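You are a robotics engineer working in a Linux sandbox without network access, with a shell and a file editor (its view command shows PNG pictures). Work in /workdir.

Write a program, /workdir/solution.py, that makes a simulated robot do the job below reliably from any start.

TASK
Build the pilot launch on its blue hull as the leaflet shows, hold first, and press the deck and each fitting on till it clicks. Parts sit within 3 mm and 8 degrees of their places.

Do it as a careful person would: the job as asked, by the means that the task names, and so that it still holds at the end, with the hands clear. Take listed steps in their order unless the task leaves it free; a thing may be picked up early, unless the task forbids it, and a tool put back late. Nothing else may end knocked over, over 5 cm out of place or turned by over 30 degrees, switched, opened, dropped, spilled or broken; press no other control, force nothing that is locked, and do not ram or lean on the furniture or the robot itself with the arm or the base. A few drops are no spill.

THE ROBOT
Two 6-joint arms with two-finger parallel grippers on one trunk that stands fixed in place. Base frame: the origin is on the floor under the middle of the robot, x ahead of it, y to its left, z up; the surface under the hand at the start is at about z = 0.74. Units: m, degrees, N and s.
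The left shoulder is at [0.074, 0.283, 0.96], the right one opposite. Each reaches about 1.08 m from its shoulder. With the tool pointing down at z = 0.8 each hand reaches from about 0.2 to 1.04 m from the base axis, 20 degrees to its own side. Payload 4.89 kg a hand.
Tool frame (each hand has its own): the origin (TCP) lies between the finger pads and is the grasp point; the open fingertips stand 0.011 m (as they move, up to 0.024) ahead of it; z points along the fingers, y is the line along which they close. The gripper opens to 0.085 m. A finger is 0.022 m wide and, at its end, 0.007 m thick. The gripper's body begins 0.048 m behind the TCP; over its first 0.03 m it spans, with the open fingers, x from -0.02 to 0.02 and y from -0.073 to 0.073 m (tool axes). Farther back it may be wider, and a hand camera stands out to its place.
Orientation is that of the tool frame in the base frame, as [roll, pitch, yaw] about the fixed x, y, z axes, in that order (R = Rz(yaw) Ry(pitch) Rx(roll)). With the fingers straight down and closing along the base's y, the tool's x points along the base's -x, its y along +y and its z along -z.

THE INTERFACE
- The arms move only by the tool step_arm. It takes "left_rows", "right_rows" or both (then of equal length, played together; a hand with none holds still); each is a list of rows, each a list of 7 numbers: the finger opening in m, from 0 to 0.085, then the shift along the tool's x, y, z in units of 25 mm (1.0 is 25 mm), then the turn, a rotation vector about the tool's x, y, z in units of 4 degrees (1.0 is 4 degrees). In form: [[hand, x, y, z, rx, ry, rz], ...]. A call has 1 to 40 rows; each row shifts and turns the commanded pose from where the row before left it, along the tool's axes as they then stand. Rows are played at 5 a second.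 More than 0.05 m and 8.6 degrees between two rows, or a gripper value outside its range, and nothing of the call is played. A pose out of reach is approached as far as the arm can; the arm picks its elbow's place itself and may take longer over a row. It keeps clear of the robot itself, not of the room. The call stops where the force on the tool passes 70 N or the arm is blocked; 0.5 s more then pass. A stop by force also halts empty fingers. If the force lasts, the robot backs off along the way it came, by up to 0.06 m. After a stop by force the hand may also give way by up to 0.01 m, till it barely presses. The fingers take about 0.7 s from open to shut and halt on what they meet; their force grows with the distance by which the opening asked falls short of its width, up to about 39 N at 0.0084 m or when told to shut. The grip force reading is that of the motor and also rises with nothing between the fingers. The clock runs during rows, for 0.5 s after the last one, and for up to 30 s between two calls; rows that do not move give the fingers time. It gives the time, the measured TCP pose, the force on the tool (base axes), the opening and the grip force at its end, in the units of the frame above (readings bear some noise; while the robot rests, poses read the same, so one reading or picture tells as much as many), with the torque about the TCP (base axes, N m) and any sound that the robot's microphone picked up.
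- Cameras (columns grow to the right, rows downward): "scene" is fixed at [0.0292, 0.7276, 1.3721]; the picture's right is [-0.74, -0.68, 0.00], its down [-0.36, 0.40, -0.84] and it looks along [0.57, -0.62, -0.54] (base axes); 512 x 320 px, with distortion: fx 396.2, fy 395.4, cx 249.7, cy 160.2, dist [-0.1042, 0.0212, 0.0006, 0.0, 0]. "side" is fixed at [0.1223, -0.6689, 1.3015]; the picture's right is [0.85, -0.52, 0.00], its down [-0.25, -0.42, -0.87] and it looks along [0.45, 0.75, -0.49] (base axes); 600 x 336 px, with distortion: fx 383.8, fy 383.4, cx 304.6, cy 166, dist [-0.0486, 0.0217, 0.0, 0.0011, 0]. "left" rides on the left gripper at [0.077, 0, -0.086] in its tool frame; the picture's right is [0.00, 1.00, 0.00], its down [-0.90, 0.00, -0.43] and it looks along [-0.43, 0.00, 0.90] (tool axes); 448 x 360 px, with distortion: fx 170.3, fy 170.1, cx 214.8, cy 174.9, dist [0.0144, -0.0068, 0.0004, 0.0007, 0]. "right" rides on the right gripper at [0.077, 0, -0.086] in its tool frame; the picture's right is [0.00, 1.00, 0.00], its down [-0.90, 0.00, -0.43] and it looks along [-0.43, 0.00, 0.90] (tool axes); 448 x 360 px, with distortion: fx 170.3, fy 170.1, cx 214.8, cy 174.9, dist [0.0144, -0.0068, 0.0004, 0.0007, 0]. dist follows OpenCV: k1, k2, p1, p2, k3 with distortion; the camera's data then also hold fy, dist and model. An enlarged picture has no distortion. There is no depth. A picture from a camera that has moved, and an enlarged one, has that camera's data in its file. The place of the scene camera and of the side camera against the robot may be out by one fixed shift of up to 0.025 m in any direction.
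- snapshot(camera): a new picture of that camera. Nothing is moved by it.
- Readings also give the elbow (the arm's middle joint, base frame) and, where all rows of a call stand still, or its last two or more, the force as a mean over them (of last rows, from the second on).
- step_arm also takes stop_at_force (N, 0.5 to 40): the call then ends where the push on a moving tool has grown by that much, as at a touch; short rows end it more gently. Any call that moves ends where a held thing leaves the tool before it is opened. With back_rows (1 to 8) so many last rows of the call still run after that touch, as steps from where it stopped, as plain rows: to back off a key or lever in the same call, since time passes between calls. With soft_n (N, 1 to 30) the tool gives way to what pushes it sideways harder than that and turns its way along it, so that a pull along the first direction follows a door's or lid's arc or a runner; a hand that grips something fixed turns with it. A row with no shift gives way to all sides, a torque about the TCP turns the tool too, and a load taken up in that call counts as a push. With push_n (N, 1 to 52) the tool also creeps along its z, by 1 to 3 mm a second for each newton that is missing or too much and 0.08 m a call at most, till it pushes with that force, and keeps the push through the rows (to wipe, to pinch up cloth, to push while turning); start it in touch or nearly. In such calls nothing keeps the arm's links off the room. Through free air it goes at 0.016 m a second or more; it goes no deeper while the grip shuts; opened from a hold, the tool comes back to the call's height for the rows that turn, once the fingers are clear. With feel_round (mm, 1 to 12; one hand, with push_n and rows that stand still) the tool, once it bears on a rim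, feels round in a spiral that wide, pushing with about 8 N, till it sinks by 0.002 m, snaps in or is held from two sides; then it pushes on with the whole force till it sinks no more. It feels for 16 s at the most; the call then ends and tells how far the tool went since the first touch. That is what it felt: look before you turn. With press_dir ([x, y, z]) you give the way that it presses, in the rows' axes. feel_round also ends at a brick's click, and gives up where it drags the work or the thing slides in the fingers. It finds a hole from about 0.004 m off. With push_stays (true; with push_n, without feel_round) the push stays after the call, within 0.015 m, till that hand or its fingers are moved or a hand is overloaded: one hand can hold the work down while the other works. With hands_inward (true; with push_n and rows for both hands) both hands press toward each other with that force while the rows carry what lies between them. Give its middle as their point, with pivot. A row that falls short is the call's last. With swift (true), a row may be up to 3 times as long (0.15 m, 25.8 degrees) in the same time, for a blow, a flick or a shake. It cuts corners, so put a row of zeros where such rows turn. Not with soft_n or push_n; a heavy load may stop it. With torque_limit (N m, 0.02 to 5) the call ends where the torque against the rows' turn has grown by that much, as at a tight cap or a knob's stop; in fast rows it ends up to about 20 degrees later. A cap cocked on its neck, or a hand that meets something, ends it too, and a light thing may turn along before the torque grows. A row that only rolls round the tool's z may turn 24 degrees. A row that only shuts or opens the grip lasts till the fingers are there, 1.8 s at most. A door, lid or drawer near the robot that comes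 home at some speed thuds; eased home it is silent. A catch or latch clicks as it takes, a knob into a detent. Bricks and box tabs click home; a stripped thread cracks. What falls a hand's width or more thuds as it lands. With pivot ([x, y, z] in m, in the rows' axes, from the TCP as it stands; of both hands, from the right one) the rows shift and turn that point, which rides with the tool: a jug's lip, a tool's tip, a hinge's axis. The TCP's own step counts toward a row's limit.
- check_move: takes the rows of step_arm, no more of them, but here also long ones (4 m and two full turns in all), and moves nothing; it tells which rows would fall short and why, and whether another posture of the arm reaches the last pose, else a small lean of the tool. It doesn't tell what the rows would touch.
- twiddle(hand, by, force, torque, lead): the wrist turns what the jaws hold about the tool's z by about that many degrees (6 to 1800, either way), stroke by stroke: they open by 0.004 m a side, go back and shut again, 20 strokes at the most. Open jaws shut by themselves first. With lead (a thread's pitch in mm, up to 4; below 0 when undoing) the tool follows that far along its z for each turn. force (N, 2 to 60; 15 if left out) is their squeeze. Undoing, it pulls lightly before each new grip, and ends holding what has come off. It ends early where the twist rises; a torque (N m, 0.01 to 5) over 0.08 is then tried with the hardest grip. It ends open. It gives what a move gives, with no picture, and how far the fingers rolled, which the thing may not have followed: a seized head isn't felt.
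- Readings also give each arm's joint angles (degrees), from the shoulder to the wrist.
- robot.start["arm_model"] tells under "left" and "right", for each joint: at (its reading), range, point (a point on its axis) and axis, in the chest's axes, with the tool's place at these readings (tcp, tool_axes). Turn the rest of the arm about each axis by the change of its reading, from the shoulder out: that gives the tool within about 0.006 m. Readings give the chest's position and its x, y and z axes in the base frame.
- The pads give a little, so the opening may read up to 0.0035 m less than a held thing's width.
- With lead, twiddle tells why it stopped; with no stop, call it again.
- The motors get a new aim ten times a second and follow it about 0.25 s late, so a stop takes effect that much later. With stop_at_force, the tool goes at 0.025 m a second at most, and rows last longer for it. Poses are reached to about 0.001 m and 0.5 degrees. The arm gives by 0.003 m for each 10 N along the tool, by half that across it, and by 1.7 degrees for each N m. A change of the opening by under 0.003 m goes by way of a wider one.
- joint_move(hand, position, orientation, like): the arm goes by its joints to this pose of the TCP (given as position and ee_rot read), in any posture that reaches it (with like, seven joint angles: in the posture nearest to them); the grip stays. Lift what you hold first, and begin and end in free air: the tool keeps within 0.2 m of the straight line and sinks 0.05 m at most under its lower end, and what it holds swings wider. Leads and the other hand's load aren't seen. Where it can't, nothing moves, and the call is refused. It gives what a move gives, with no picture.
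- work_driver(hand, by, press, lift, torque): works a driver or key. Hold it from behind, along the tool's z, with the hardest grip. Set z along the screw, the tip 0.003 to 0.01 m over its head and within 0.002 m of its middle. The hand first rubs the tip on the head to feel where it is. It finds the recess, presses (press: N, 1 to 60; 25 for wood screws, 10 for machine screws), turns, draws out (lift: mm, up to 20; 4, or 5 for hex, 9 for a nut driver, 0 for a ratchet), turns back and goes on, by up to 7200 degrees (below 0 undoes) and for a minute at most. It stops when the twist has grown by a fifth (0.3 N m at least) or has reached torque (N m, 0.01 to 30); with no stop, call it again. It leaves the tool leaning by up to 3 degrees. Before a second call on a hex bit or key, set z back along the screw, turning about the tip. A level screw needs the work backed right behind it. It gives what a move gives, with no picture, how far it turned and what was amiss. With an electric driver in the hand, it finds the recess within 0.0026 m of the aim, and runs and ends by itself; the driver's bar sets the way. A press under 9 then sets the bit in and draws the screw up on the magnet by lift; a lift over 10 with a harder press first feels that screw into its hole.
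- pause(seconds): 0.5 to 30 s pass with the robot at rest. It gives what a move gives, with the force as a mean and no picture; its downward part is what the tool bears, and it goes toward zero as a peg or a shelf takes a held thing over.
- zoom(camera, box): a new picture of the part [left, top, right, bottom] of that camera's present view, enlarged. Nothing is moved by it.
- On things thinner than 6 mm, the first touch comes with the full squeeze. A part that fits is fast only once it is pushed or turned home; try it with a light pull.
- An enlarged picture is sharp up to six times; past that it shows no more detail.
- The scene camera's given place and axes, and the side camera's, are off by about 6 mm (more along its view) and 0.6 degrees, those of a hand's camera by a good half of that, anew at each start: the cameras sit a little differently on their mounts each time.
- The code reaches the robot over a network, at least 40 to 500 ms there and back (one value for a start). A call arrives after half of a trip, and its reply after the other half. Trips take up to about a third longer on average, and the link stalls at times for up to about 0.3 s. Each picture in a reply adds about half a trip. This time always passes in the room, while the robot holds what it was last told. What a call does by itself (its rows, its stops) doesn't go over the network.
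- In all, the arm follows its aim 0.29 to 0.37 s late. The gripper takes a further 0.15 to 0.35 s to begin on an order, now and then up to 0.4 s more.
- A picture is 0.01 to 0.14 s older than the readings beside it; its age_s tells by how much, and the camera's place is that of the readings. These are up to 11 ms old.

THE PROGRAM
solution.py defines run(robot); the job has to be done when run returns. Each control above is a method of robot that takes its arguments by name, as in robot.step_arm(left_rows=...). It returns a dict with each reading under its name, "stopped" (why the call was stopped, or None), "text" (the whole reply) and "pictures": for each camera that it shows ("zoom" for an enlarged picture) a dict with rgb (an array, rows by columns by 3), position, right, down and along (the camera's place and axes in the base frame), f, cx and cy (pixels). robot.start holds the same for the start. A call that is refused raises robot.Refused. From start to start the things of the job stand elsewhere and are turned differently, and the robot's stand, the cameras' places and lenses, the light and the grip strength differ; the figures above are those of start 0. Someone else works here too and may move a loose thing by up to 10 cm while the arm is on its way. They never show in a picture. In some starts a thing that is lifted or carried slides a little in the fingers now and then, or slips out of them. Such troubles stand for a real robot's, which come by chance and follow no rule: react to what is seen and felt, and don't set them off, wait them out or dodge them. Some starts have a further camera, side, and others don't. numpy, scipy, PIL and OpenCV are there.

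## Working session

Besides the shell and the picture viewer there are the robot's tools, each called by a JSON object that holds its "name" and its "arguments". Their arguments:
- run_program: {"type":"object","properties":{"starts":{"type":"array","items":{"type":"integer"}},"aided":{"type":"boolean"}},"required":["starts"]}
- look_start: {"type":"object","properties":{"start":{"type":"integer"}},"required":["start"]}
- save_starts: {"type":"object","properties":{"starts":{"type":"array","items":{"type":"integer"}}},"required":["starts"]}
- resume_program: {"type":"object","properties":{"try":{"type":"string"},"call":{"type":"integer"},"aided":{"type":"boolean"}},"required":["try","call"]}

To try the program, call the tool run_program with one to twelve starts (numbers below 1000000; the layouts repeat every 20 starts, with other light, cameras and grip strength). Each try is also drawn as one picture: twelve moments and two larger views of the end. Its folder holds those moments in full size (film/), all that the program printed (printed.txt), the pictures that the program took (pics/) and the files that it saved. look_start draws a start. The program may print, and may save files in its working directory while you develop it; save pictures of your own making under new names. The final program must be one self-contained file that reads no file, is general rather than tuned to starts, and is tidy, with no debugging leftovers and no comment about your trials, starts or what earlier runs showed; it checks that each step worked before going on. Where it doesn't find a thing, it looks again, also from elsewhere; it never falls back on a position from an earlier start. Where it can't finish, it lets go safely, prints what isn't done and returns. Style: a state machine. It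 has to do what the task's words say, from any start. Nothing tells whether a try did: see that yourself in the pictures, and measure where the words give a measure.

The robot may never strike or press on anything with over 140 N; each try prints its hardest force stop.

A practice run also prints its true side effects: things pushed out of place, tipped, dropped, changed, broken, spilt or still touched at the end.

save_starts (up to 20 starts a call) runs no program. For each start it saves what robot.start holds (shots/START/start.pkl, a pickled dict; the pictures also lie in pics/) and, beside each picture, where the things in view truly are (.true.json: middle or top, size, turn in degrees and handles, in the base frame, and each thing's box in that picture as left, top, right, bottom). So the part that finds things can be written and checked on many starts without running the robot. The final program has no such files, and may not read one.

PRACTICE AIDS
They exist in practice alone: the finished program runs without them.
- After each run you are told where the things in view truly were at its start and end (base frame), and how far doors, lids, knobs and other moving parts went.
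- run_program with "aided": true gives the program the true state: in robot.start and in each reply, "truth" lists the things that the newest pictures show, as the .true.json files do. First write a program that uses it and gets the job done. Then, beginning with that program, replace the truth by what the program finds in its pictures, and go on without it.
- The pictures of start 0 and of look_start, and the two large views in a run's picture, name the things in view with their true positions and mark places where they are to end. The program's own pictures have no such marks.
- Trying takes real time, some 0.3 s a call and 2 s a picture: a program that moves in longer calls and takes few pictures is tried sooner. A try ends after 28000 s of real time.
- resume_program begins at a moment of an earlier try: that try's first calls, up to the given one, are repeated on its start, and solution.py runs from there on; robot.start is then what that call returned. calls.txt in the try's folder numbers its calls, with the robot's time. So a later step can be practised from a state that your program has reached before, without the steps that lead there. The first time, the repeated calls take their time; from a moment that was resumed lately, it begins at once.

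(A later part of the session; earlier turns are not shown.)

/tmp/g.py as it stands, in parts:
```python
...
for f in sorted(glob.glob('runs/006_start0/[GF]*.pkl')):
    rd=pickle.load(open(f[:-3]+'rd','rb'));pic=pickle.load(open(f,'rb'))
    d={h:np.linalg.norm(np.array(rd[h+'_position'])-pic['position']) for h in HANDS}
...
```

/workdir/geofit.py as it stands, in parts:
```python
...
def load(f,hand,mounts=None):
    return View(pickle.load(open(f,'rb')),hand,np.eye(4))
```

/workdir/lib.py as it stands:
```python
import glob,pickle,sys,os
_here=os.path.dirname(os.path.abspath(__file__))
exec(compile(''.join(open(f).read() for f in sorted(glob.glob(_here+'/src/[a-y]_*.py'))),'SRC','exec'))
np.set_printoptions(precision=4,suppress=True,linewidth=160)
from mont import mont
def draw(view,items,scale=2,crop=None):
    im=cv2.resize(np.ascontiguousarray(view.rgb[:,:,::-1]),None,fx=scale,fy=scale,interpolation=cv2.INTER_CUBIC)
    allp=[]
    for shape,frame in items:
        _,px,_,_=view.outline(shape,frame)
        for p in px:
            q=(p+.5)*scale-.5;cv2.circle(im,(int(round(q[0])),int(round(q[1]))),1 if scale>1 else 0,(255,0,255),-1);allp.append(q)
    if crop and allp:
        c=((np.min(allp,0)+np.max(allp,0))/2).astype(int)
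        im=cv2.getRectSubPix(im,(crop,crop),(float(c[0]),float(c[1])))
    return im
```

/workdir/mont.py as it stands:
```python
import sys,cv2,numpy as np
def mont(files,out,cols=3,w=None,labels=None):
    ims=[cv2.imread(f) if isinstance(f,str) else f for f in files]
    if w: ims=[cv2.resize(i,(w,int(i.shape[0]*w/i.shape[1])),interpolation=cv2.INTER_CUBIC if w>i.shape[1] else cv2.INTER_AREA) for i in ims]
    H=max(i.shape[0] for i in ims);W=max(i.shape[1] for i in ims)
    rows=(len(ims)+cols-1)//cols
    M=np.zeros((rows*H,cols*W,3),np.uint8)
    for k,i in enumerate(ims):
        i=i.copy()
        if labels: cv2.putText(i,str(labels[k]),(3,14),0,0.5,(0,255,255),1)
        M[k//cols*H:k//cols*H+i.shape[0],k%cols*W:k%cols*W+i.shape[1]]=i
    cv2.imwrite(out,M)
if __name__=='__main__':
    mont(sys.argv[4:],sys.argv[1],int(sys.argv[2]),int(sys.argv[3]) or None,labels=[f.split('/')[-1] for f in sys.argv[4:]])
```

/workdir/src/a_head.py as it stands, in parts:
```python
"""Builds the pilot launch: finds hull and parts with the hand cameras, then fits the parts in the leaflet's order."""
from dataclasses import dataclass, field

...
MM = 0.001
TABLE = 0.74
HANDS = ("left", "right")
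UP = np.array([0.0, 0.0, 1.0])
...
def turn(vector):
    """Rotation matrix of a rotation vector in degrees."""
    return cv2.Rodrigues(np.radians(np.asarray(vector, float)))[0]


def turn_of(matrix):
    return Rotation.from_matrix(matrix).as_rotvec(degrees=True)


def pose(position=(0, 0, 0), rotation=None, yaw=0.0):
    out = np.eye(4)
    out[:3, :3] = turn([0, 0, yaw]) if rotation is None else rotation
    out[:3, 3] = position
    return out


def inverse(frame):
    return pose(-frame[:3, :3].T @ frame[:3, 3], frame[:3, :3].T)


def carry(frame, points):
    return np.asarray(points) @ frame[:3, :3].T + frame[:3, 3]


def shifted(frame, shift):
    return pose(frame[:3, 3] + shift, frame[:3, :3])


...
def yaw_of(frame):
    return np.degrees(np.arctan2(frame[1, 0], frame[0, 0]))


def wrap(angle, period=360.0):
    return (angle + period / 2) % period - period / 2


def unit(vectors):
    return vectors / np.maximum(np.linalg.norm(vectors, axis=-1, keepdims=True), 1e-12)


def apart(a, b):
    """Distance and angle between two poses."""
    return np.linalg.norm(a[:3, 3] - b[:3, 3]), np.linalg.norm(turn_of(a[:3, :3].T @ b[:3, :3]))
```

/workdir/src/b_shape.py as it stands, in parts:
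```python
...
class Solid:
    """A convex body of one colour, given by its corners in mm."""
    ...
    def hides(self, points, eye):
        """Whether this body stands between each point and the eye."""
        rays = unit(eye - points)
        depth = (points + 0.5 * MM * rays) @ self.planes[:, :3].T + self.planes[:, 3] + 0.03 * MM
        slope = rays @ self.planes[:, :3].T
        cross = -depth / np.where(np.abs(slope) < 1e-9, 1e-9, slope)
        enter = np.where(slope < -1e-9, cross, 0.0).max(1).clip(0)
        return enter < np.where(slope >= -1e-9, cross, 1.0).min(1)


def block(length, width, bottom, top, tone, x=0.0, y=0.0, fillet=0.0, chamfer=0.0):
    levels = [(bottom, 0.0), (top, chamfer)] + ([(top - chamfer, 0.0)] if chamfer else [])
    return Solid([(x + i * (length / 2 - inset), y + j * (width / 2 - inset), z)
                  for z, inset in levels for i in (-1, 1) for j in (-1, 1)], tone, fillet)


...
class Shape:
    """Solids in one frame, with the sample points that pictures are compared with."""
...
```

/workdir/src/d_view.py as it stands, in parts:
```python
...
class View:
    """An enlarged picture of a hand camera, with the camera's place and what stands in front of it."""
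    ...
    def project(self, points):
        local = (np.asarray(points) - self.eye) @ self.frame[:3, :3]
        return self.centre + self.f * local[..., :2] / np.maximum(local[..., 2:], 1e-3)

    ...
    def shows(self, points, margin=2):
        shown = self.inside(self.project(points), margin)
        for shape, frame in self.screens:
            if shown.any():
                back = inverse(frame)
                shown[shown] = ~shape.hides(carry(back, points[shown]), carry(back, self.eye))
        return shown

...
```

View /workdir/pics/a.png

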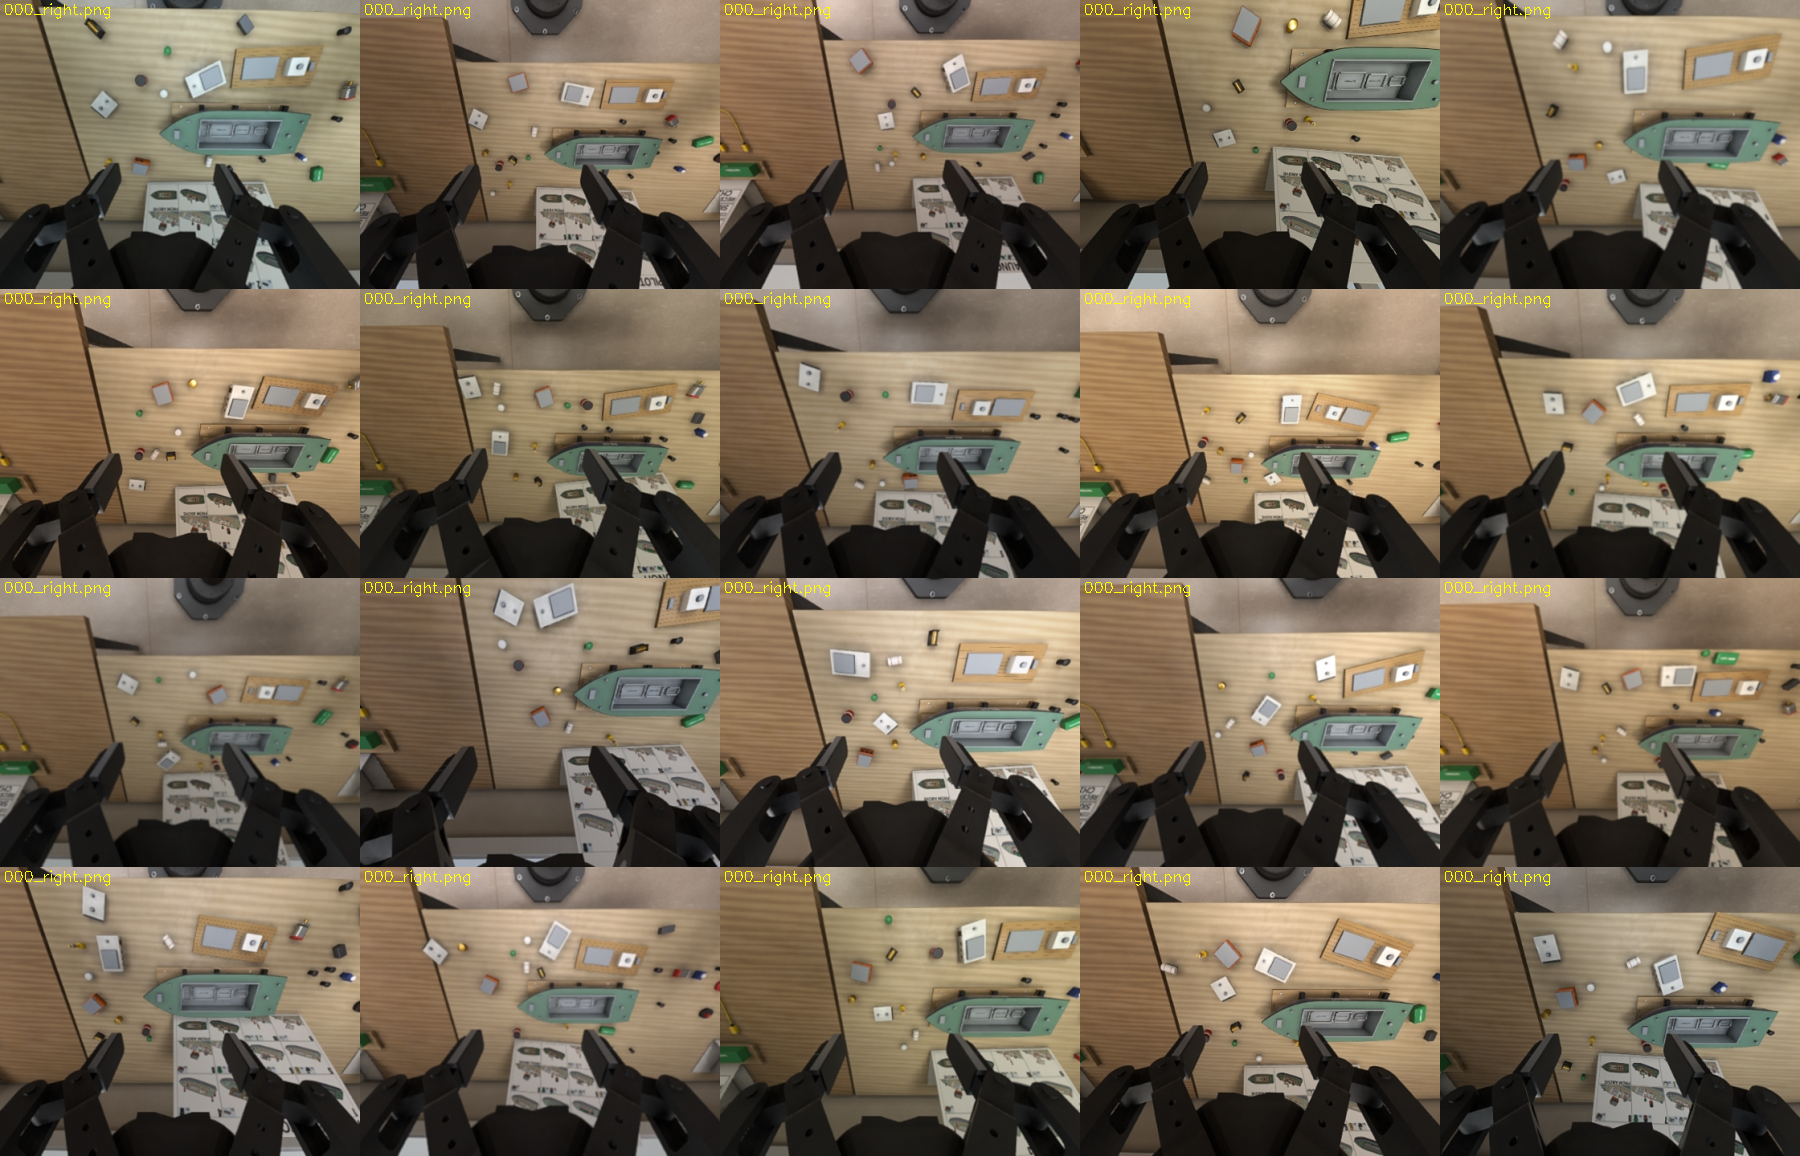

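```bash
cd /workdir; ls runs/006_start0 | grep -v '^H' | tr '\n' ' '; sed -i "s/rd=pickle.load(open(f\[:-3\]+'rd','rb'))/rd=pickle.load(open(f[:-3].replace('F','G')+'rd','rb'))/" /tmp/g.py; python3 /tmp/g.py
```

```text
F0.pkl F0.png F1.pkl F1.png F2.pkl F2.png F3.pkl F3.png G0.pkl G0.png G0.rd G1.pkl G1.png G1.rd G2.pkl G2.png G2.rd G3.pkl G3.png G3.rd calls.txt film film.png pics printed.txt solution.py runs/006_start0/F0.pkl right 0.085
runs/006_start0/F1.pkl right 0.0502
runs/006_start0/F2.pkl right 0.0251
runs/006_start0/F3.pkl right 0.0251
runs/006_start0/G0.pkl left 0.085
runs/006_start0/G1.pkl left 0.0502
runs/006_start0/G2.pkl left 0.0251
runs/006_start0/G3.pkl left 0.0251
```

View /workdir/pics/a.png

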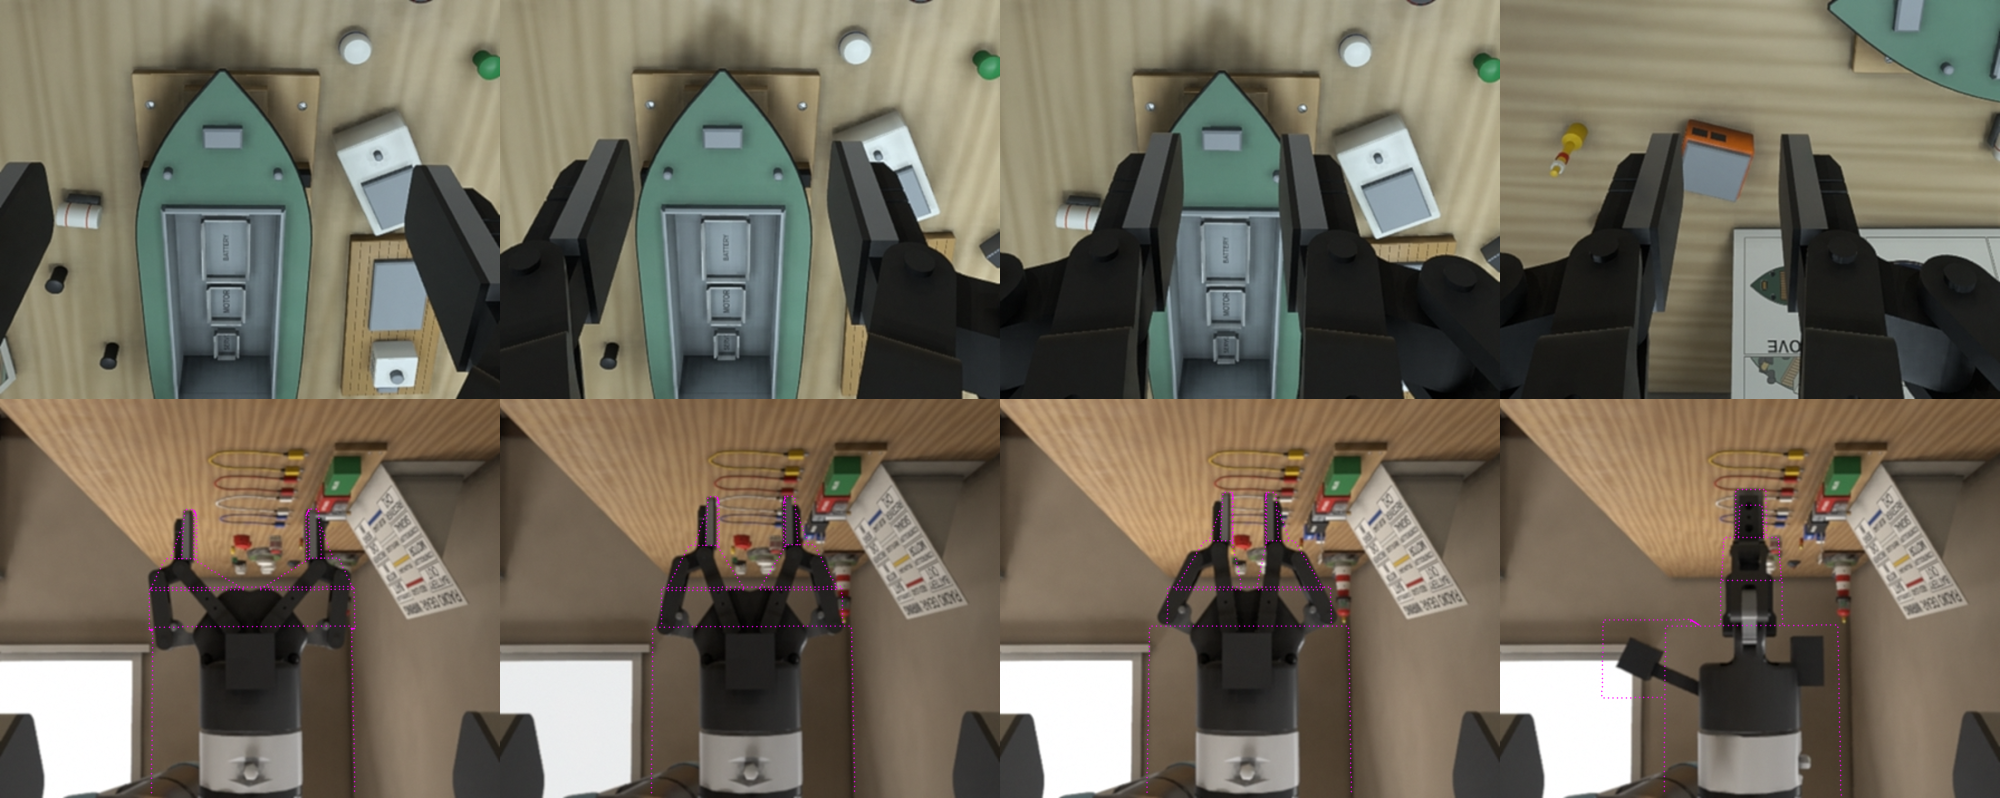

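```bash
cd /workdir; cat > src/e_arm.py <<'E'


# ---------------------------------------------------------------- the arms

OPEN = 0.085
DOWN = np.diag([-1.0, 1.0, -1.0])


def fingertip(gap):
    """How far the fingertips stand ahead of the TCP at this opening."""
    return 0.011 + 0.0571 * (np.sqrt(1 - (0.635 - (OPEN - gap) / 0.1142) ** 2) - 0.772)


@lru_cache(maxsize=None)
def gripper_shape(gap_mm):
    tip, half = fingertip(gap_mm * MM) / MM, gap_mm / 2
    limbs = [[(tip, 11, half, half + 7), (tip - 38, 11, half, half + 7.5)],
             [(tip - 6, 6, half + 5, half + 12), (tip - 12, 7.5, half + 5, half + 13.5),
              (tip - 38, 7.5, half, half + 17)],
             [(tip - 37, 14, half, half + 18), (tip - 45, 20, half - 2, half + 31), (-78, 20, 5, 62 + half / 4)]]
    fingers = [Solid([(i * x, side * y, z) for z, x, *across in limb for i in (-1, 1) for y in across], "dark")
               for limb in limbs for side in (-1, 1)]
    return Shape([*fingers, block(40, 76, -105, -48, "dark"), block(80, 140, -300, -78, "dark"),
                  block(154, 40, -125, -82, "dark", x=23)], spacing=20)


def gripper(gap):
    return gripper_shape(round(gap / MM))


def tool_at(position, yaw=0.0, lean=0.0):
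    """Tool pointing down, its camera looking towards yaw, its fingers leaning that way."""
    return pose(position, turn([0, 0, yaw]) @ turn([0, -lean, 0]) @ DOWN)


def tilt_and_yaw(frame):
    axis = np.cross(-UP, frame[:3, 2])
    tilt = unit(axis) * np.degrees(np.arccos(np.clip(-frame[2, 2], -1, 1)))
    return tilt, yaw_of(turn(-tilt) @ frame[:3, :3] @ DOWN)


class Arm:
    """One arm with its hand and camera. It keeps the commanded pose, the last readings and what was heard."""

    def __init__(self, robot, hand):
        self.robot, self.hand = robot, hand
        self.side = 1 if hand == "left" else -1
        self.base = np.add(robot.start["chest position"], robot.start["arm_model"][hand]["point"][0])
        self.rest = tool_at(self.base + (0.40, 0.20 * self.side, 0.12))
        lens = robot.start["pictures"][hand]
        self.focal, self.centre = lens["f"], np.array([lens["cx"], lens["cy"]])
        self.size = np.array(lens["rgb"].shape[1::-1])
        self.mount, self.hull = np.eye(4), None
        self.sounds = []
        self.read(robot.start)
        self.aim, self.opening = self.tool, OPEN

    def read(self, reply):
        hand = self.hand
        axes = Rotation.from_euler("xyz", reply[f"{hand}_ee_rot"], degrees=True).as_matrix()
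        self.tool = pose(reply[f"{hand}_position"], axes)
        self.gap = reply[f"{hand}_finger_gap"]
        self.force = np.array(reply.get(f"{hand}_mean force") or reply[f"{hand}_contact_force"])
        self.stopped = reply.get("stopped")
        self.listen(reply)

    def listen(self, reply):
        self.sounds += [line for line in reply["text"].splitlines() if line.startswith("heard")]

    def heard(self, *words):
        return any(word in sound for sound in self.sounds for word in words)

    def bearing(self, wrist):
        """Direction of the arm's plane when the wrist is at this point."""
        x, y = wrist[:2] - self.base[:2]
        return np.degrees(np.arctan2(y, x) + self.side * np.arcsin(0.134 / max(np.hypot(x, y), 0.2)))

    def roll(self, frame):
        wrist = carry(frame, (0, 0, -0.242))
        return wrap(tilt_and_yaw(frame)[1] - self.bearing(wrist))

    def slack(self, frame):
        """How much reach is to spare at this tool pose; below zero the arm can't take it."""
        wrist = carry(frame, (0, 0, -0.242))
        outward, sideways, _ = turn([0, 0, self.bearing(wrist)]).T
        forearm_end = wrist - 0.1 * unit(np.cross(frame[:3, 2], sideways)) - self.base
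        stretch = np.hypot(forearm_end @ outward, forearm_end[2])
        cramped = min(wrist[0] - 0.26, (frame[:3, 3] - self.base) @ outward - 0.24)
        return min(0.805 - stretch, cramped, 0.005 * (165 - abs(self.roll(frame))))

    def leg(self, start, end, stride):
        """Poses along a straight line; the wrist rolls the way that keeps it off its stops."""
        (tilt_a, _), (tilt_b, _) = tilt_and_yaw(start), tilt_and_yaw(end)
        roll_a, roll_b = self.roll(start), self.roll(end)

        def between(share):
            position = start[:3, 3] + share * (end[:3, 3] - start[:3, 3])
            tilt = turn(tilt_a + share * (tilt_b - tilt_a))
            yaw = roll_a + share * (roll_b - roll_a) + self.bearing(position + 0.242 * tilt[:, 2])
            return pose(position, tilt @ turn([0, 0, yaw]) @ DOWN)

        count = max(1, int(np.ceil(apart(start, end)[0] / stride)))
        while True:
            poses = [between(share) for share in np.linspace(0, 1, count + 1)]
            if all(apart(a, b)[1] < 8.2 for a, b in zip(poses, poses[1:])):
                return poses[1:]
            count += 1

    def rows(self, start, poses):
        steps = [inverse(a) @ b for a, b in zip([start, *poses], poses)]
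        return [[float(v) for v in (self.opening, *step[:3, 3] / 0.025, *turn_of(step[:3, :3]) / 4)]
                for step in steps]

    def play(self, poses, **options):
        """Plays one row for each pose; tells whether all were played."""
        for first in range(0, len(poses), 40):
            part = poses[first:first + 40]
            self.read(self.robot.step_arm(**{f"{self.hand}_rows": self.rows(self.aim, part)}, **options))
            if self.stopped or "push_n" in options:
                self.aim = self.tool
                return not self.stopped
            self.aim = part[-1]
        return True

    def path(self, targets, stride):
        poses = [self.aim]
        for target in targets:
            poses += self.leg(poses[-1], target, stride)
        return poses[1:]

    def move(self, *targets, stride=0.045, **options):
        """Goes through free air by way of these poses and settles; tells whether it arrived."""
        if not self.play(self.path(targets, stride) + [targets[-1]] * 2, **options):
            return False
        distance, angle = apart(self.tool, self.aim)
        return distance < 0.006 and angle < 3

    def set_fingers(self, opening):
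        self.opening = float(np.clip(opening, 0, OPEN))
        self.play([self.aim] * 2)

    def look(self, points, screens=()):
        """The most enlarged picture that holds these points."""
        local = carry(inverse(self.tool @ CAMERA @ self.mount), points)
        pixels = self.centre + self.focal * local[:, :2] / np.maximum(local[:, 2:], 0.02)
        low, high = pixels.min(0).clip(0, self.size), pixels.max(0).clip(0, self.size)
        extent = self.size * np.clip(((high - low) / self.size).max(), 1 / 6, 1)
        corner = ((low + high - extent) / 2).clip(0, self.size - extent)
        reply = self.robot.zoom(camera=self.hand, box=[int(round(v)) for v in (*corner, *(corner + extent))])
        self.listen(reply)
        return View(reply["pictures"]["zoom"], self.hand, self.mount, [(gripper(self.gap), self.tool), *screens])
E
sed -i 's/^from dataclasses import dataclass, field/from dataclasses import dataclass, field\nfrom functools import lru_cache/' src/a_head.py
cat > /tmp/h.py <<'E'
import sys;sys.path.insert(0,'/workdir')
from lib import *
import time
def greenness(rgb):
    r,g,b=np.moveaxis(np.log(rgb.astype(np.float32)+15),-1,0)
    return g-0.75*r-0.25*b
def spot_hull(views):
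    xs,ys=np.arange(0.3,1.1,0.004),np.arange(-0.6,0.6,0.004)
    grid=np.stack([*np.meshgrid(xs,ys,indexing='ij'),np.full((len(xs),len(ys)),TABLE+0.07)],-1)
    total=np.zeros(grid.shape[:2],np.float32)
    for v in views:
        px=v.project(grid).astype(np.float32)
        G=greenness(cv2.GaussianBlur(v.rgb,(0,0),0.8))
        G=np.tanh((G-np.median(G[:180])-0.17)/0.05)
        total+=cv2.remap(G,px,None,cv2.INTER_LINEAR)*v.shows(grid.reshape(-1,3)).reshape(total.shape)
    best=[]
    c=np.arange(-54,55)*0.004
    P=np.stack(np.meshgrid(c,c,indexing='ij'),-1)/MM
    hb=np.array(HALF_BEAM)
    for yaw in np.arange(-180,180,3.):
        x,y=np.moveaxis(P@turn([0,0,yaw])[:2,:2],-1,0)
        inside=np.abs(y)<np.interp(x,*hb.T,left=0,right=0)
        T=(inside&~((np.abs(x)<98)&(np.abs(y)<41))).astype(np.float32)
        R=cv2.filter2D(total,-1,T,borderType=cv2.BORDER_CONSTANT)/T.sum()
        i,j=np.unravel_index(R.argmax(),R.shape);best.append((R[i,j],xs[i],ys[j],yaw))
    return max(best),total
ims=[]
for i in range(20):
    s=pickle.load(open(f'shots/{i}/start.pkl','rb'))
    class R:start=s
    A=[Arm(R,h) for h in HANDS]
    V=[View(s['pictures'][a.hand],a.hand,np.eye(4),[(gripper(a.gap),a.tool)]) for a in A]
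    t=time.time();b,tot=spot_hull(V);print(i,np.round(b,3),round(time.time()-t,2))
    ims.append(cv2.cvtColor((tot*60+128).astype(np.uint8),cv2.COLOR_GRAY2BGR))
mont(ims,'pics/a.png',5)
E
python3 /tmp/h.py
```

```text
0 [  0.    0.3  -0.6 177. ] 0.45
1 [  0.    0.3  -0.6 177. ] 0.44
2 [  0.      0.952   0.024 147.   ] 0.48
3 [  0.    0.3  -0.6 177. ] 0.44
4 [  0.    0.3  -0.6 177. ] 0.48
5 [  0.    0.3  -0.6 177. ] 0.46
6 [   0.       0.988   -0.028 -147.   ] 0.49
7 [  0.    0.3  -0.6 177. ] 0.48
8 [  0.      0.964   0.264 147.   ] 0.48
9 [  0.    0.3  -0.6 177. ] 0.48
10 [  0.      0.956   0.092 123.   ] 0.48
11 [  0.    0.3  -0.6 177. ] 0.45
12 [  0.    0.3  -0.6 177. ] 0.47
13 [ 0.     0.92   0.536 33.   ] 0.48
14 [ 0.     1.06   0.316 87.   ] 0.47
15 [  0.    0.3  -0.6 177. ] 0.47
16 [  0.      1.096  -0.124 -84.   ] 0.46
17 [  0.    0.3  -0.6 177. ] 0.45
18 [  0.    0.3  -0.6 177. ] 0.43
19 [  0.    0.3  -0.6 177. ] 0.44
```

```bash
cd /workdir; python3 - <<'E'
s=open('/workdir/src/b_shape.py').read()
s=s.replace("""        return enter < np.where(slope >= -1e-9, cross, 1.0).min(1)
""","""        leave = np.where(slope >= -1e-9, cross, np.inf).min(1)
        return enter < np.minimum(leave, np.linalg.norm(eye - points, axis=1) - 0.025)
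""")
open('/workdir/src/b_shape.py','w').write(s)
E
python3 /tmp/h.py
```

```text
0 [  0.874   0.612   0.092 -90.   ] 0.54
1 [  0.916   0.708   0.144 -90.   ] 0.52
2 [  0.614   0.656  -0.004 -90.   ] 0.57
3 [  0.838   0.608  -0.056 -90.   ] 0.51
4 [  0.84    0.608   0.044 -90.   ] 0.5
5 [  0.71    0.756   0.096 -90.   ] 0.5
6 [  0.497   0.76    0.144 -90.   ] 0.56
7 [  0.448   0.76    0.092 -90.   ] 0.52
8 [  0.409   0.76    0.092 -90.   ] 0.55
9 [  0.847   0.712  -0.004 -90.   ] 0.53
10 [  0.705   0.712  -0.004 -90.   ] 0.5
11 [  0.736   0.66    0.1   -90.   ] 0.45
12 [  0.608   0.708  -0.008 -90.   ] 0.43
13 [  0.873   0.76   -0.06  -90.   ] 0.45
14 [  0.613   0.708   0.092 -90.   ] 0.47
15 [  0.918   0.612   0.048 -90.   ] 0.5
16 [  0.761   0.656   0.044 -90.   ] 0.53
17 [  0.846   0.764  -0.052 -90.   ] 0.5
18 [  0.719   0.656   0.092 -90.   ] 0.49
19 [  0.733   0.76   -0.004 -90.   ] 0.49
```

View /workdir/pics/a.png

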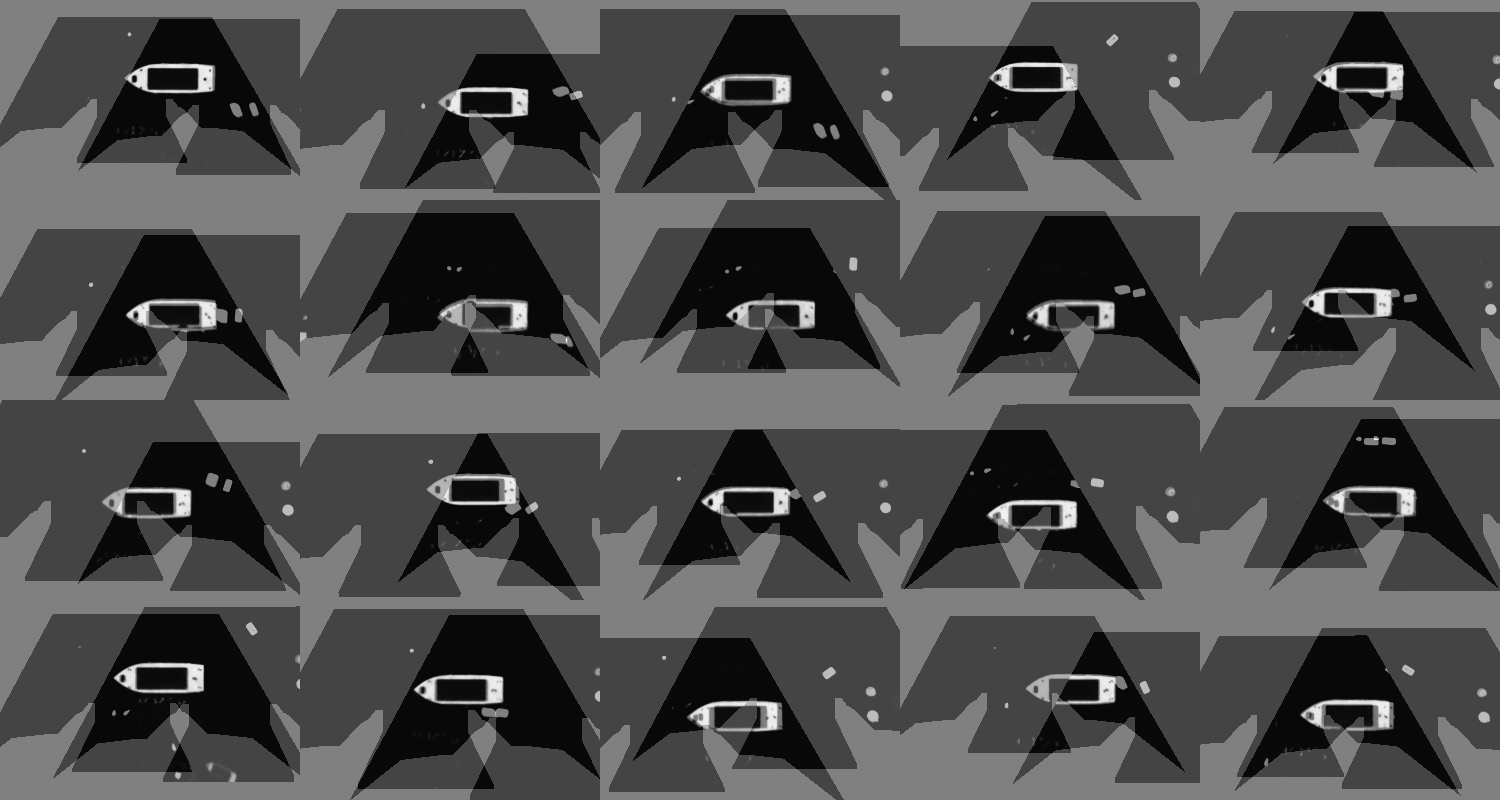

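```bash
cd /workdir; mkdir -p dev; cat > dev/log.py <<'E'


import pickle as _pickle
class _Logged:
    def __init__(s,robot):
        s._r=robot;s.start=robot.start;s.Refused=robot.Refused
        s._f=open('log.pkl','wb');_pickle.dump(('start',{},dict(robot.start)),s._f)
    def __getattr__(s,name):
        def call(**kw):
            try:r=getattr(s._r,name)(**kw)
            except s._r.Refused as e:
                _pickle.dump((name,kw,('refused',str(e))),s._f);s._f.flush();print('REFUSED',name,e);raise
            _pickle.dump((name,kw,dict(r)),s._f);s._f.flush();return r
        return call
_run=run
def run(robot):
    _run(_Logged(robot))
E
cat > src/f_hull.py <<'E'


# ---------------------------------------------------------------- finding the hull

def greenness(rgb):
    red, green, blue = np.moveaxis(np.log(rgb.astype(np.float32) + 15), -1, 0)
    return green - 0.75 * red - 0.25 * blue


def spot_hull(views):
    """Rough pose of the hull from its green top in wide pictures, or None."""
    cell = 0.004
    xs, ys = np.arange(0.3, 1.1, cell), np.arange(-0.6, 0.6, cell)
    grid = np.stack([*np.meshgrid(xs, ys, indexing="ij"), np.full((len(xs), len(ys)), TABLE + 0.07)], -1)
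    votes = np.zeros(grid.shape[:2], np.float32)
    for view in views:
        green = greenness(cv2.GaussianBlur(view.rgb, (0, 0), 0.8))
        green = np.tanh((green - np.median(green[:len(green) // 2]) - 0.17) / 0.05)
        votes += (cv2.remap(green, view.project(grid).astype(np.float32), None, cv2.INTER_LINEAR)
                  * view.shows(grid.reshape(-1, 3)).reshape(votes.shape))
    span = np.arange(-54, 55) * cell / MM
    patch = np.stack(np.meshgrid(span, span, indexing="ij"), -1)
    best, found = 0.15 * len(views), None
    for yaw in range(-180, 180, 3):
        x, y = np.moveaxis(patch @ turn([0, 0, yaw])[:2, :2], -1, 0)
        top = (np.abs(y) < np.interp(x, *np.transpose(HALF_BEAM), left=0, right=0)) & ((abs(x) > 98) | (abs(y) > 41))
        match = cv2.filter2D(votes, -1, (top / top.sum()).astype(np.float32), borderType=cv2.BORDER_CONSTANT)
        i, j = np.unravel_index(match.argmax(), match.shape)
        if match[i, j] > best:
            best, found = match[i, j], pose((xs[i], ys[j], TABLE), yaw=yaw)
    return found


def box_corners(low, high):
    return np.array([(x, y, z) for x in (low[0], high[0]) for y in (low[1], high[1]) for z in (low[2], high[2])])


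def stance(arm, eye, yaw, lean=0.0):
    """Tool pose that brings the camera to this point, or as near to it as the arm reaches."""
    frame = tool_at((0, 0, 0), yaw, lean)
    frame = shifted(frame, eye - carry(frame, CAMERA[:3, 3]))
    home = arm.base + (0.55, 0, 0) - frame[:3, 3]
    for share in np.arange(0, 1, 0.02):
        drawn_in = shifted(frame, share * home * (1, 1, 0))
        if arm.slack(drawn_in) > 0.003:
            break
    return drawn_in


HULL_LOOKS = [((-0.06, 0.04, 0.35), 0, 0), ((-0.01, 0.10, 0.31), -90, 0), ((-0.20, 0.04, 0.24), 0, 25),
              ((-0.01, 0.05, 0.26), 0, -20), ((-0.01, -0.02, 0.33), 90, 0)]
HULL_ENDS = [box_corners((0.085, -0.062, 0.07), (0.20, 0.062, 0.077)),
             box_corners((-0.175, -0.064, 0.07), (-0.08, 0.064, 0.077))]
E
cat > dev/collect.py <<'E'


def run(robot):
    arms=[Arm(robot,h) for h in HANDS]
    hull=spot_hull([View(robot.start['pictures'][a.hand],a.hand,np.eye(4),[(gripper(a.gap),a.tool)]) for a in arms])
    c=hull[:3,3];print('hull',c)
    out=[]
    def keep(tag,a,v):
        out.append((tag,a.hand,dict(rgb=v.rgb,position=v.given[:3,3],right=v.given[:3,0],down=v.given[:3,1],along=v.given[:3,2],f=v.f,cx=v.centre[0],cy=v.centre[1]),a.tool,a.gap))
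    def go(a,t):
        ok=a.move(t);e=inverse(t)@a.tool
        print(a.hand,ok,t[:3,3].round(3),'slack %.3f'%a.slack(t),(e[:3,3]*1000).round(1),turn_of(e[:3,:3]).round(2),a.stopped)
    go(arms[1],arms[1].rest)
    for a in arms:
        s=a.side
        for off,yaw,lean in HULL_LOOKS:
            go(a,stance(a,c+np.array(off)*(1,s,1),yaw*s,lean))
            for e in HULL_ENDS:keep('cal',a,a.look(carry(hull,e)))
        for dx,dy in((0.14,0.12),(-0.15,0.12),(-0.15,0.36),(0.14,0.36)):
            m=c+(dx,dy*s,0)
            go(a,stance(a,m+(0,-0.04*s,0.40),90*s))
            keep('wide',a,a.look(m+box_corners((-.19,-.16,0),(.19,.16,0))))
            for i in(-1,1):
                for j in(-1,1):keep('tile',a,a.look(m+(i*0.075,j*0.06,0)+box_corners((-.11,-.09,0),(.11,.09,0))))
        r=robot.check_move(**{a.hand+'_rows':a.rows(a.aim,[tool_at((0.5,0.3*s,0.9)),tool_at((1.1,0.3*s,0.9)),tool_at((0.2,0.0,0.9)),tool_at((0.5,0.3*s,0.9))])})
        print(r['text'],list(r))
        r=robot.check_move(**{a.hand+'_rows':a.rows(a.aim,[tool_at((0.5,0.3*s,0.9),80*s)])})
        print(r['text'],r['stopped'])
        go(a,a.rest)
    import pickle
    pickle.dump((hull,out),open('data.pkl','wb'))
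E
cat src/[a-y]_*.py dev/collect.py > solution.py; python3 -c "import solution"
```

```text
(no output)
```

{"name": "run_program", "arguments": {"starts": [0,13]}}

```text
start 0: the program ran to its end; ended at 68 s after 85 calls; force stops 0; side effects: none; picture: runs/010_start0/film.png
truly, at the start (base frame, m): steering servo middle [0.71, 0.348, 0.753], turned 55.0 degrees; launch motor middle [0.505, 0.391, 0.75], turned 17.0 degrees; launch battery middle [0.779, 0.429, 0.75], turned 20.0 degrees; trim weight middle [0.374, 0.089, 0.748], turned -43.0 degrees; main deck middle [0.457, 0.182, 0.758], turned -87.0 degrees; deck bollard middle [0.758, 0.128, 0.75], turned 122.0 degrees; deck bollard middle [0.382, 0.314, 0.75], turned -32.0 degrees; deck bollard middle [0.722, 0.226, 0.75], turned 5.0 degrees; deck bollard middle [0.583, 0.399, 0.75], turned -102.0 degrees; towing post middle [0.818, -0.26, 0.753], turned -165.0 degrees; anchor winch middle [0.386, -0.239, 0.753], turned -45.0 degrees; launch cabin middle [0.486, 0.013, 0.756], turned 116.0 degrees; life raft middle [0.727, 0.051, 0.753], turned -96.0 degrees; mushroom vent middle [0.425, -0.081, 0.75], turned -154.0 degrees; smoke stack middle [0.488, -0.145, 0.757], turned -118.0 degrees; wheelhouse middle [0.75, -0.17, 0.756], turned -105.0 degrees
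truly, at the end (base frame, m): steering servo middle [0.71, 0.348, 0.753], turned 55.0 degrees; launch motor middle [0.505, 0.391, 0.75], turned 17.0 degrees; launch battery middle [0.779, 0.429, 0.75], turned 20.0 degrees; trim weight middle [0.374, 0.089, 0.748], turned -43.0 degrees; main deck middle [0.457, 0.182, 0.758], turned -87.0 degrees; deck bollard middle [0.758, 0.128, 0.75], turned 122.0 degrees; deck bollard middle [0.382, 0.314, 0.75], turned -32.0 degrees; deck bollard middle [0.722, 0.226, 0.75], turned 5.0 degrees; deck bollard middle [0.583, 0.399, 0.75], turned -102.0 degrees; towing post middle [0.818, -0.26, 0.753], turned -165.0 degrees; anchor winch middle [0.386, -0.239, 0.753], turned -45.0 degrees; launch cabin middle [0.486, 0.013, 0.756], turned 116.0 degrees; life raft middle [0.727, 0.051, 0.753], turned -96.0 degrees; mushroom vent middle [0.425, -0.081, 0.75], turned -154.0 degrees; smoke stack middle [0.488, -0.145, 0.757], turned -118.0 degrees; wheelhouse middle [0.75, -0.17, 0.756], turned -105.0 degrees
hull [0.612 0.092 0.74 ]
right True [ 0.46 -0.62  1.08] slack 0.187 [0.1 0.7 0.2] [ 0.1 -0.1  0. ] None
left True [0.629 0.132 1.004] slack 0.209 [ 0.3 -0.6  0.4] [-0.1  0.  -0.1] None
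left True [0.602 0.115 0.964] slack 0.241 [-0.5 -0.1 -0.4] [-0.   0.1  0.1] None
left True [0.518 0.132 0.935] slack 0.156 [-0.5  0.2 -0.5] [ 0.06 -0.1  -0.09] None
left True [0.645 0.142 0.893] slack 0.159 [ 0.3 -0.2 -0.8] [-0.13  0.1   0.09] None
left True [0.602 0.149 0.984] slack 0.247 [ 0.5  0.  -0.2] [ 0.  -0.1  0.1] None
left True [0.752 0.249 1.054] slack 0.117 [ 0.3 -0.5 -0.8] [-0.1  0.1  0.1] None
left True [0.462 0.249 1.054] slack 0.176 [ 0.1  1.  -1.3] [0.1 0.1 0.1] None
left True [0.462 0.489 1.054] slack 0.145 [ 0.2 -0.5 -0.6] [-0.1  0.1  0.1] None
left True [0.752 0.489 1.054] slack 0.133 [ 0.3 -0.7  0.8] [ 0.2 -0.1  0.2] None
left hand would fall short: row 2, 3 (row 2: joint 3 at its end (1 is at the shoulder); short by 0.142 m and 0.0 degrees; another posture of the arm reaches the last pose) ['stopped', 'text', 'left hand would fall short', 'pictures']
every row is in reach None
left True [0.46 0.62 1.08] slack 0.187 [ 0.4 -0.2 -0.6] [-0.  -0.2 -0.1] None
right True [0.629 0.052 1.004] slack 0.116 [0.6 0.4 0.4] [ 0.  -0.1  0.1] None
right True [0.602 0.069 0.964] slack 0.140 [-0.6 -0.1  0.1] [-0.1  0.  -0. ] None
right True [0.518 0.052 0.935] slack 0.156 [ 0.9  1.3 -0.1] [ 0.04 -0.1   0.09] None
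right True [0.645 0.042 0.893] slack 0.074 [-0.1  1.3  0.1] [-0.13  0.1   0.09] None
right True [0.602 0.035 0.984] slack 0.153 [ 1.7 -0.4 -0.2] [-0.   0.1  0.1] None
right True [ 0.752 -0.065  1.054] slack 0.059 [ 0.2  0.3 -0.3] [ 0.1  0.2 -0. ] None
right True [ 0.462 -0.065  1.054] slack 0.202 [ 0.7 -1.2 -0.2] [-0.2  0.1  0. ] None
right True [ 0.462 -0.305  1.054] slack 0.156 [ 1.2 -0.   1.1] [-0.1 -0.1 -0. ] None
right True [ 0.752 -0.305  1.054] slack 0.127 [ 1.8 -0.3  1.1] [-0.1 -0.1 -0. ] None
right hand would fall short: row 2, 3 (row 2: joint 3 at its end (1 is at the shoulder); short by 0.141 m and 0.0 degrees; another posture of the arm reaches the last pose) ['stopped', 'text', 'right hand would fall short', 'pictures']
every row is in reach None
right True [ 0.46 -0.62  1.08] slack 0.187 [ 0.4  1.2 -0.4] [0.1 0.  0.2] None

start 13: the program ran to its end; ended at 89 s after 85 calls; force stops 0; side effects: none; picture: runs/010_start13/film.png
truly, at the start (base frame, m): steering servo middle [0.532, 0.25, 0.753], turned 153.0 degrees; launch motor middle [0.709, 0.335, 0.75], turned 12.0 degrees; launch battery middle [0.655, 0.196, 0.75], turned 80.0 degrees; trim weight middle [0.891, 0.137, 0.748], turned -139.0 degrees; main deck middle [0.603, 0.008, 0.758], turned -76.0 degrees; deck bollard middle [0.652, 0.256, 0.75], turned 58.0 degrees; deck bollard middle [0.802, 0.178, 0.75], turned 80.0 degrees; deck bollard middle [0.71, 0.273, 0.75], turned 81.0 degrees; deck bollard middle [0.873, 0.013, 0.75], turned -93.0 degrees; towing post middle [0.628, -0.448, 0.753], turned 120.0 degrees; anchor winch middle [0.993, -0.388, 0.753], turned -122.0 degrees; launch cabin middle [0.704, -0.318, 0.756], turned 146.0 degrees; life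 raft middle [0.749, -0.432, 0.753], turned -128.0 degrees; mushroom vent middle [0.599, -0.305, 0.75], turned 51.0 degrees; smoke stack middle [0.979, -0.248, 0.757], turned -116.0 degrees; wheelhouse middle [0.851, -0.339, 0.756], turned -71.0 degrees
truly, at the end (base frame, m): steering servo middle [0.532, 0.25, 0.753], turned 153.0 degrees; launch motor middle [0.709, 0.335, 0.75], turned 12.0 degrees; launch battery middle [0.655, 0.196, 0.75], turned 80.0 degrees; trim weight middle [0.891, 0.137, 0.748], turned -139.0 degrees; main deck middle [0.603, 0.008, 0.758], turned -76.0 degrees; deck bollard middle [0.652, 0.256, 0.75], turned 58.0 degrees; deck bollard middle [0.802, 0.178, 0.75], turned 80.0 degrees; deck bollard middle [0.71, 0.273, 0.75], turned 81.0 degrees; towing post middle [0.628, -0.448, 0.753], turned 120.0 degrees; anchor winch middle [0.993, -0.388, 0.753], turned -122.0 degrees; launch cabin middle [0.704, -0.318, 0.756], turned 146.0 degrees; life raft middle [0.749, -0.432, 0.753], turned -128.0 degrees; mushroom vent middle [0.599, -0.305, 0.75], turned 51.0 degrees; smoke stack middle [0.979, -0.248, 0.757], turned -116.0 degrees; wheelhouse middle [0.851, -0.339, 0.756], turned -71.0 degrees; wheelhouse roof middle [0.584, -0.153, 0.748], turned 17.0 degrees
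hull [ 0.76 -0.06  0.74]
right True [ 0.46 -0.62  1.08] slack 0.187 [ 1.7 -2.5 -0.1] [-0.1  0.1 -0.1] None
left True [ 0.777 -0.02   1.004] slack 0.020 [-0.1 -2.3  0.2] [ 0.2  0.1 -0. ] None
left True [ 0.75  -0.037  0.964] slack 0.047 [-0.   0.2 -1.2] [0.1 0.  0.1] None
left True [ 0.666 -0.02   0.935] slack 0.221 [ 0.1  0.1 -0.9] [0.1 0.  0. ] None
left True [0.771 0.042 0.893] slack 0.007 [ 0.5 -0.2  0.2] [ 0.2 -0.1  0. ] None
left True [ 0.75  -0.003  0.984] slack 0.058 [-0.4  1.  -0.7] [-0.   0.2  0.2] None
left True [0.854 0.149 1.054] slack 0.003 [-2.1  1.  -0.8] [ 0.1  0.2 -0.3] None
left True [0.61  0.097 1.054] slack 0.183 [ 1.7 -0.1 -0.9] [ 0.1  0.1 -0. ] None
left True [0.61  0.337 1.054] slack 0.251 [0.6 0.6 1.7] [0.1 0.  0.3] None
left True [0.894 0.339 1.054] slack 0.004 [ 1.9 -0.5  0.9] [0.1 0.  0.3] None
left hand would fall short: row 2, 3 (row 2: joint 3 at its end (1 is at the shoulder); short by 0.142 m and 0.0 degrees; another posture of the arm reaches the last pose) ['stopped', 'text', 'left hand would fall short', 'pictures']
every row is in reach None
left True [0.46 0.62 1.08] slack 0.187 [ 0.1 -0.6  0. ] [-0.1  0.  -0. ] None
right True [ 0.777 -0.1    1.004] slack 0.073 [ 0.7  0.3 -1. ] [-0.1  0.2  0.2] None
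right True [ 0.75  -0.083  0.964] slack 0.104 [ 0.1 -0.7 -0.9] [-0.1 -0.1  0.1] None
right True [ 0.666 -0.1    0.935] slack 0.291 [-1.2  0.5 -0.9] [-0.2  0.2  0. ] None
right True [ 0.793 -0.11   0.893] slack 0.013 [ 0.5 -0.8 -0.8] [-0.2  0.  -0. ] None
right True [ 0.75  -0.117  0.984] slack 0.110 [ 0.9  0.2 -1.4] [-0.1 -0.1 -0. ] None
right True [ 0.877 -0.233  1.054] slack 0.004 [ 0.1  3.7 -1.7] [-0.1  0.1 -0.1] None
right True [ 0.61  -0.217  1.054] slack 0.227 [-0.6  0.7  1.4] [-0. -0.  0.] None
right True [ 0.61  -0.457  1.054] slack 0.255 [ 0.2  1.7 -0.1] [ 0.1  0.1 -0. ] None
right True [ 0.894 -0.456  1.054] slack 0.007 [ 1.3  0.6 -0.6] [-0.2  0.  -0.1] None
right hand would fall short: row 2, 3 (row 2: joint 3 at its end (1 is at the shoulder); short by 0.142 m and 0.0 degrees; another posture of the arm reaches the last pose) ['stopped', 'text', 'right hand would fall short', 'pictures']
every row is in reach None
right True [ 0.46 -0.62  1.08] slack 0.187 [0.7 1.7 0.5] [-0.2  0.1  0.3] None
```

```bash
cd /workdir; ls runs
```

```text
002_start1
003_start0
004_start0
005_start0
006_start0
007_start0
008_start0
009_start0
010_start0
010_start13
```

```bash
cd /workdir; cat >> lib.py <<'E'
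def dataset(start):
    f=sorted(glob.glob(f'{_here}/runs/01[012]_start{start}/data.pkl'))[-1]
    hull,out=pickle.load(open(f,'rb'));V=[]
    for tag,h,pic,tool,gap in out:
        v=View(pic,h,np.eye(4),[(gripper(gap),tool)]);v.tag=tag;v.tool=tool;V.append(v)
    return hull,V
def bgr(v):return np.ascontiguousarray(v.rgb[:,:,::-1])
E
python3 - <<'E'
from lib import *
hull,V=dataset(13)
mont([bgr(v) for v in V if v.tag=='cal'][:10]+[bgr(v) for v in V if v.tag=='wide']+[bgr(v) for v in V if v.tag=='tile'][16:18],'pics/a.png',5,400)
print([round(v.f) for v in V])
E
sed -i "s/^        print(a.hand,ok,t/        if not ok:print(a.hand,ok,t/; /check_move/d; /print(r\['text'\]/d" dev/collect.py; sed -i 's/\[targets\[-1\]\] \* 2, \*\*options/[targets[-1]] * 3, **options/' src/e_arm.py; cat src/[a-y]_*.py dev/collect.py > solution.py
```

```text
[775, 754, 1018, 627, 611, 859, 541, 522, 550, 939, 339, 596, 695, 587, 688, 367, 620, 745, 620, 745, 362, 607, 743, 612, 736, 365, 607, 736, 608, 742, 773, 755, 574, 1018, 718, 695, 531, 518, 984, 572, 360, 728, 596, 728, 590, 365, 736, 612, 736, 613, 365, 742, 614, 745, 613, 367, 736, 617, 745, 620]
```

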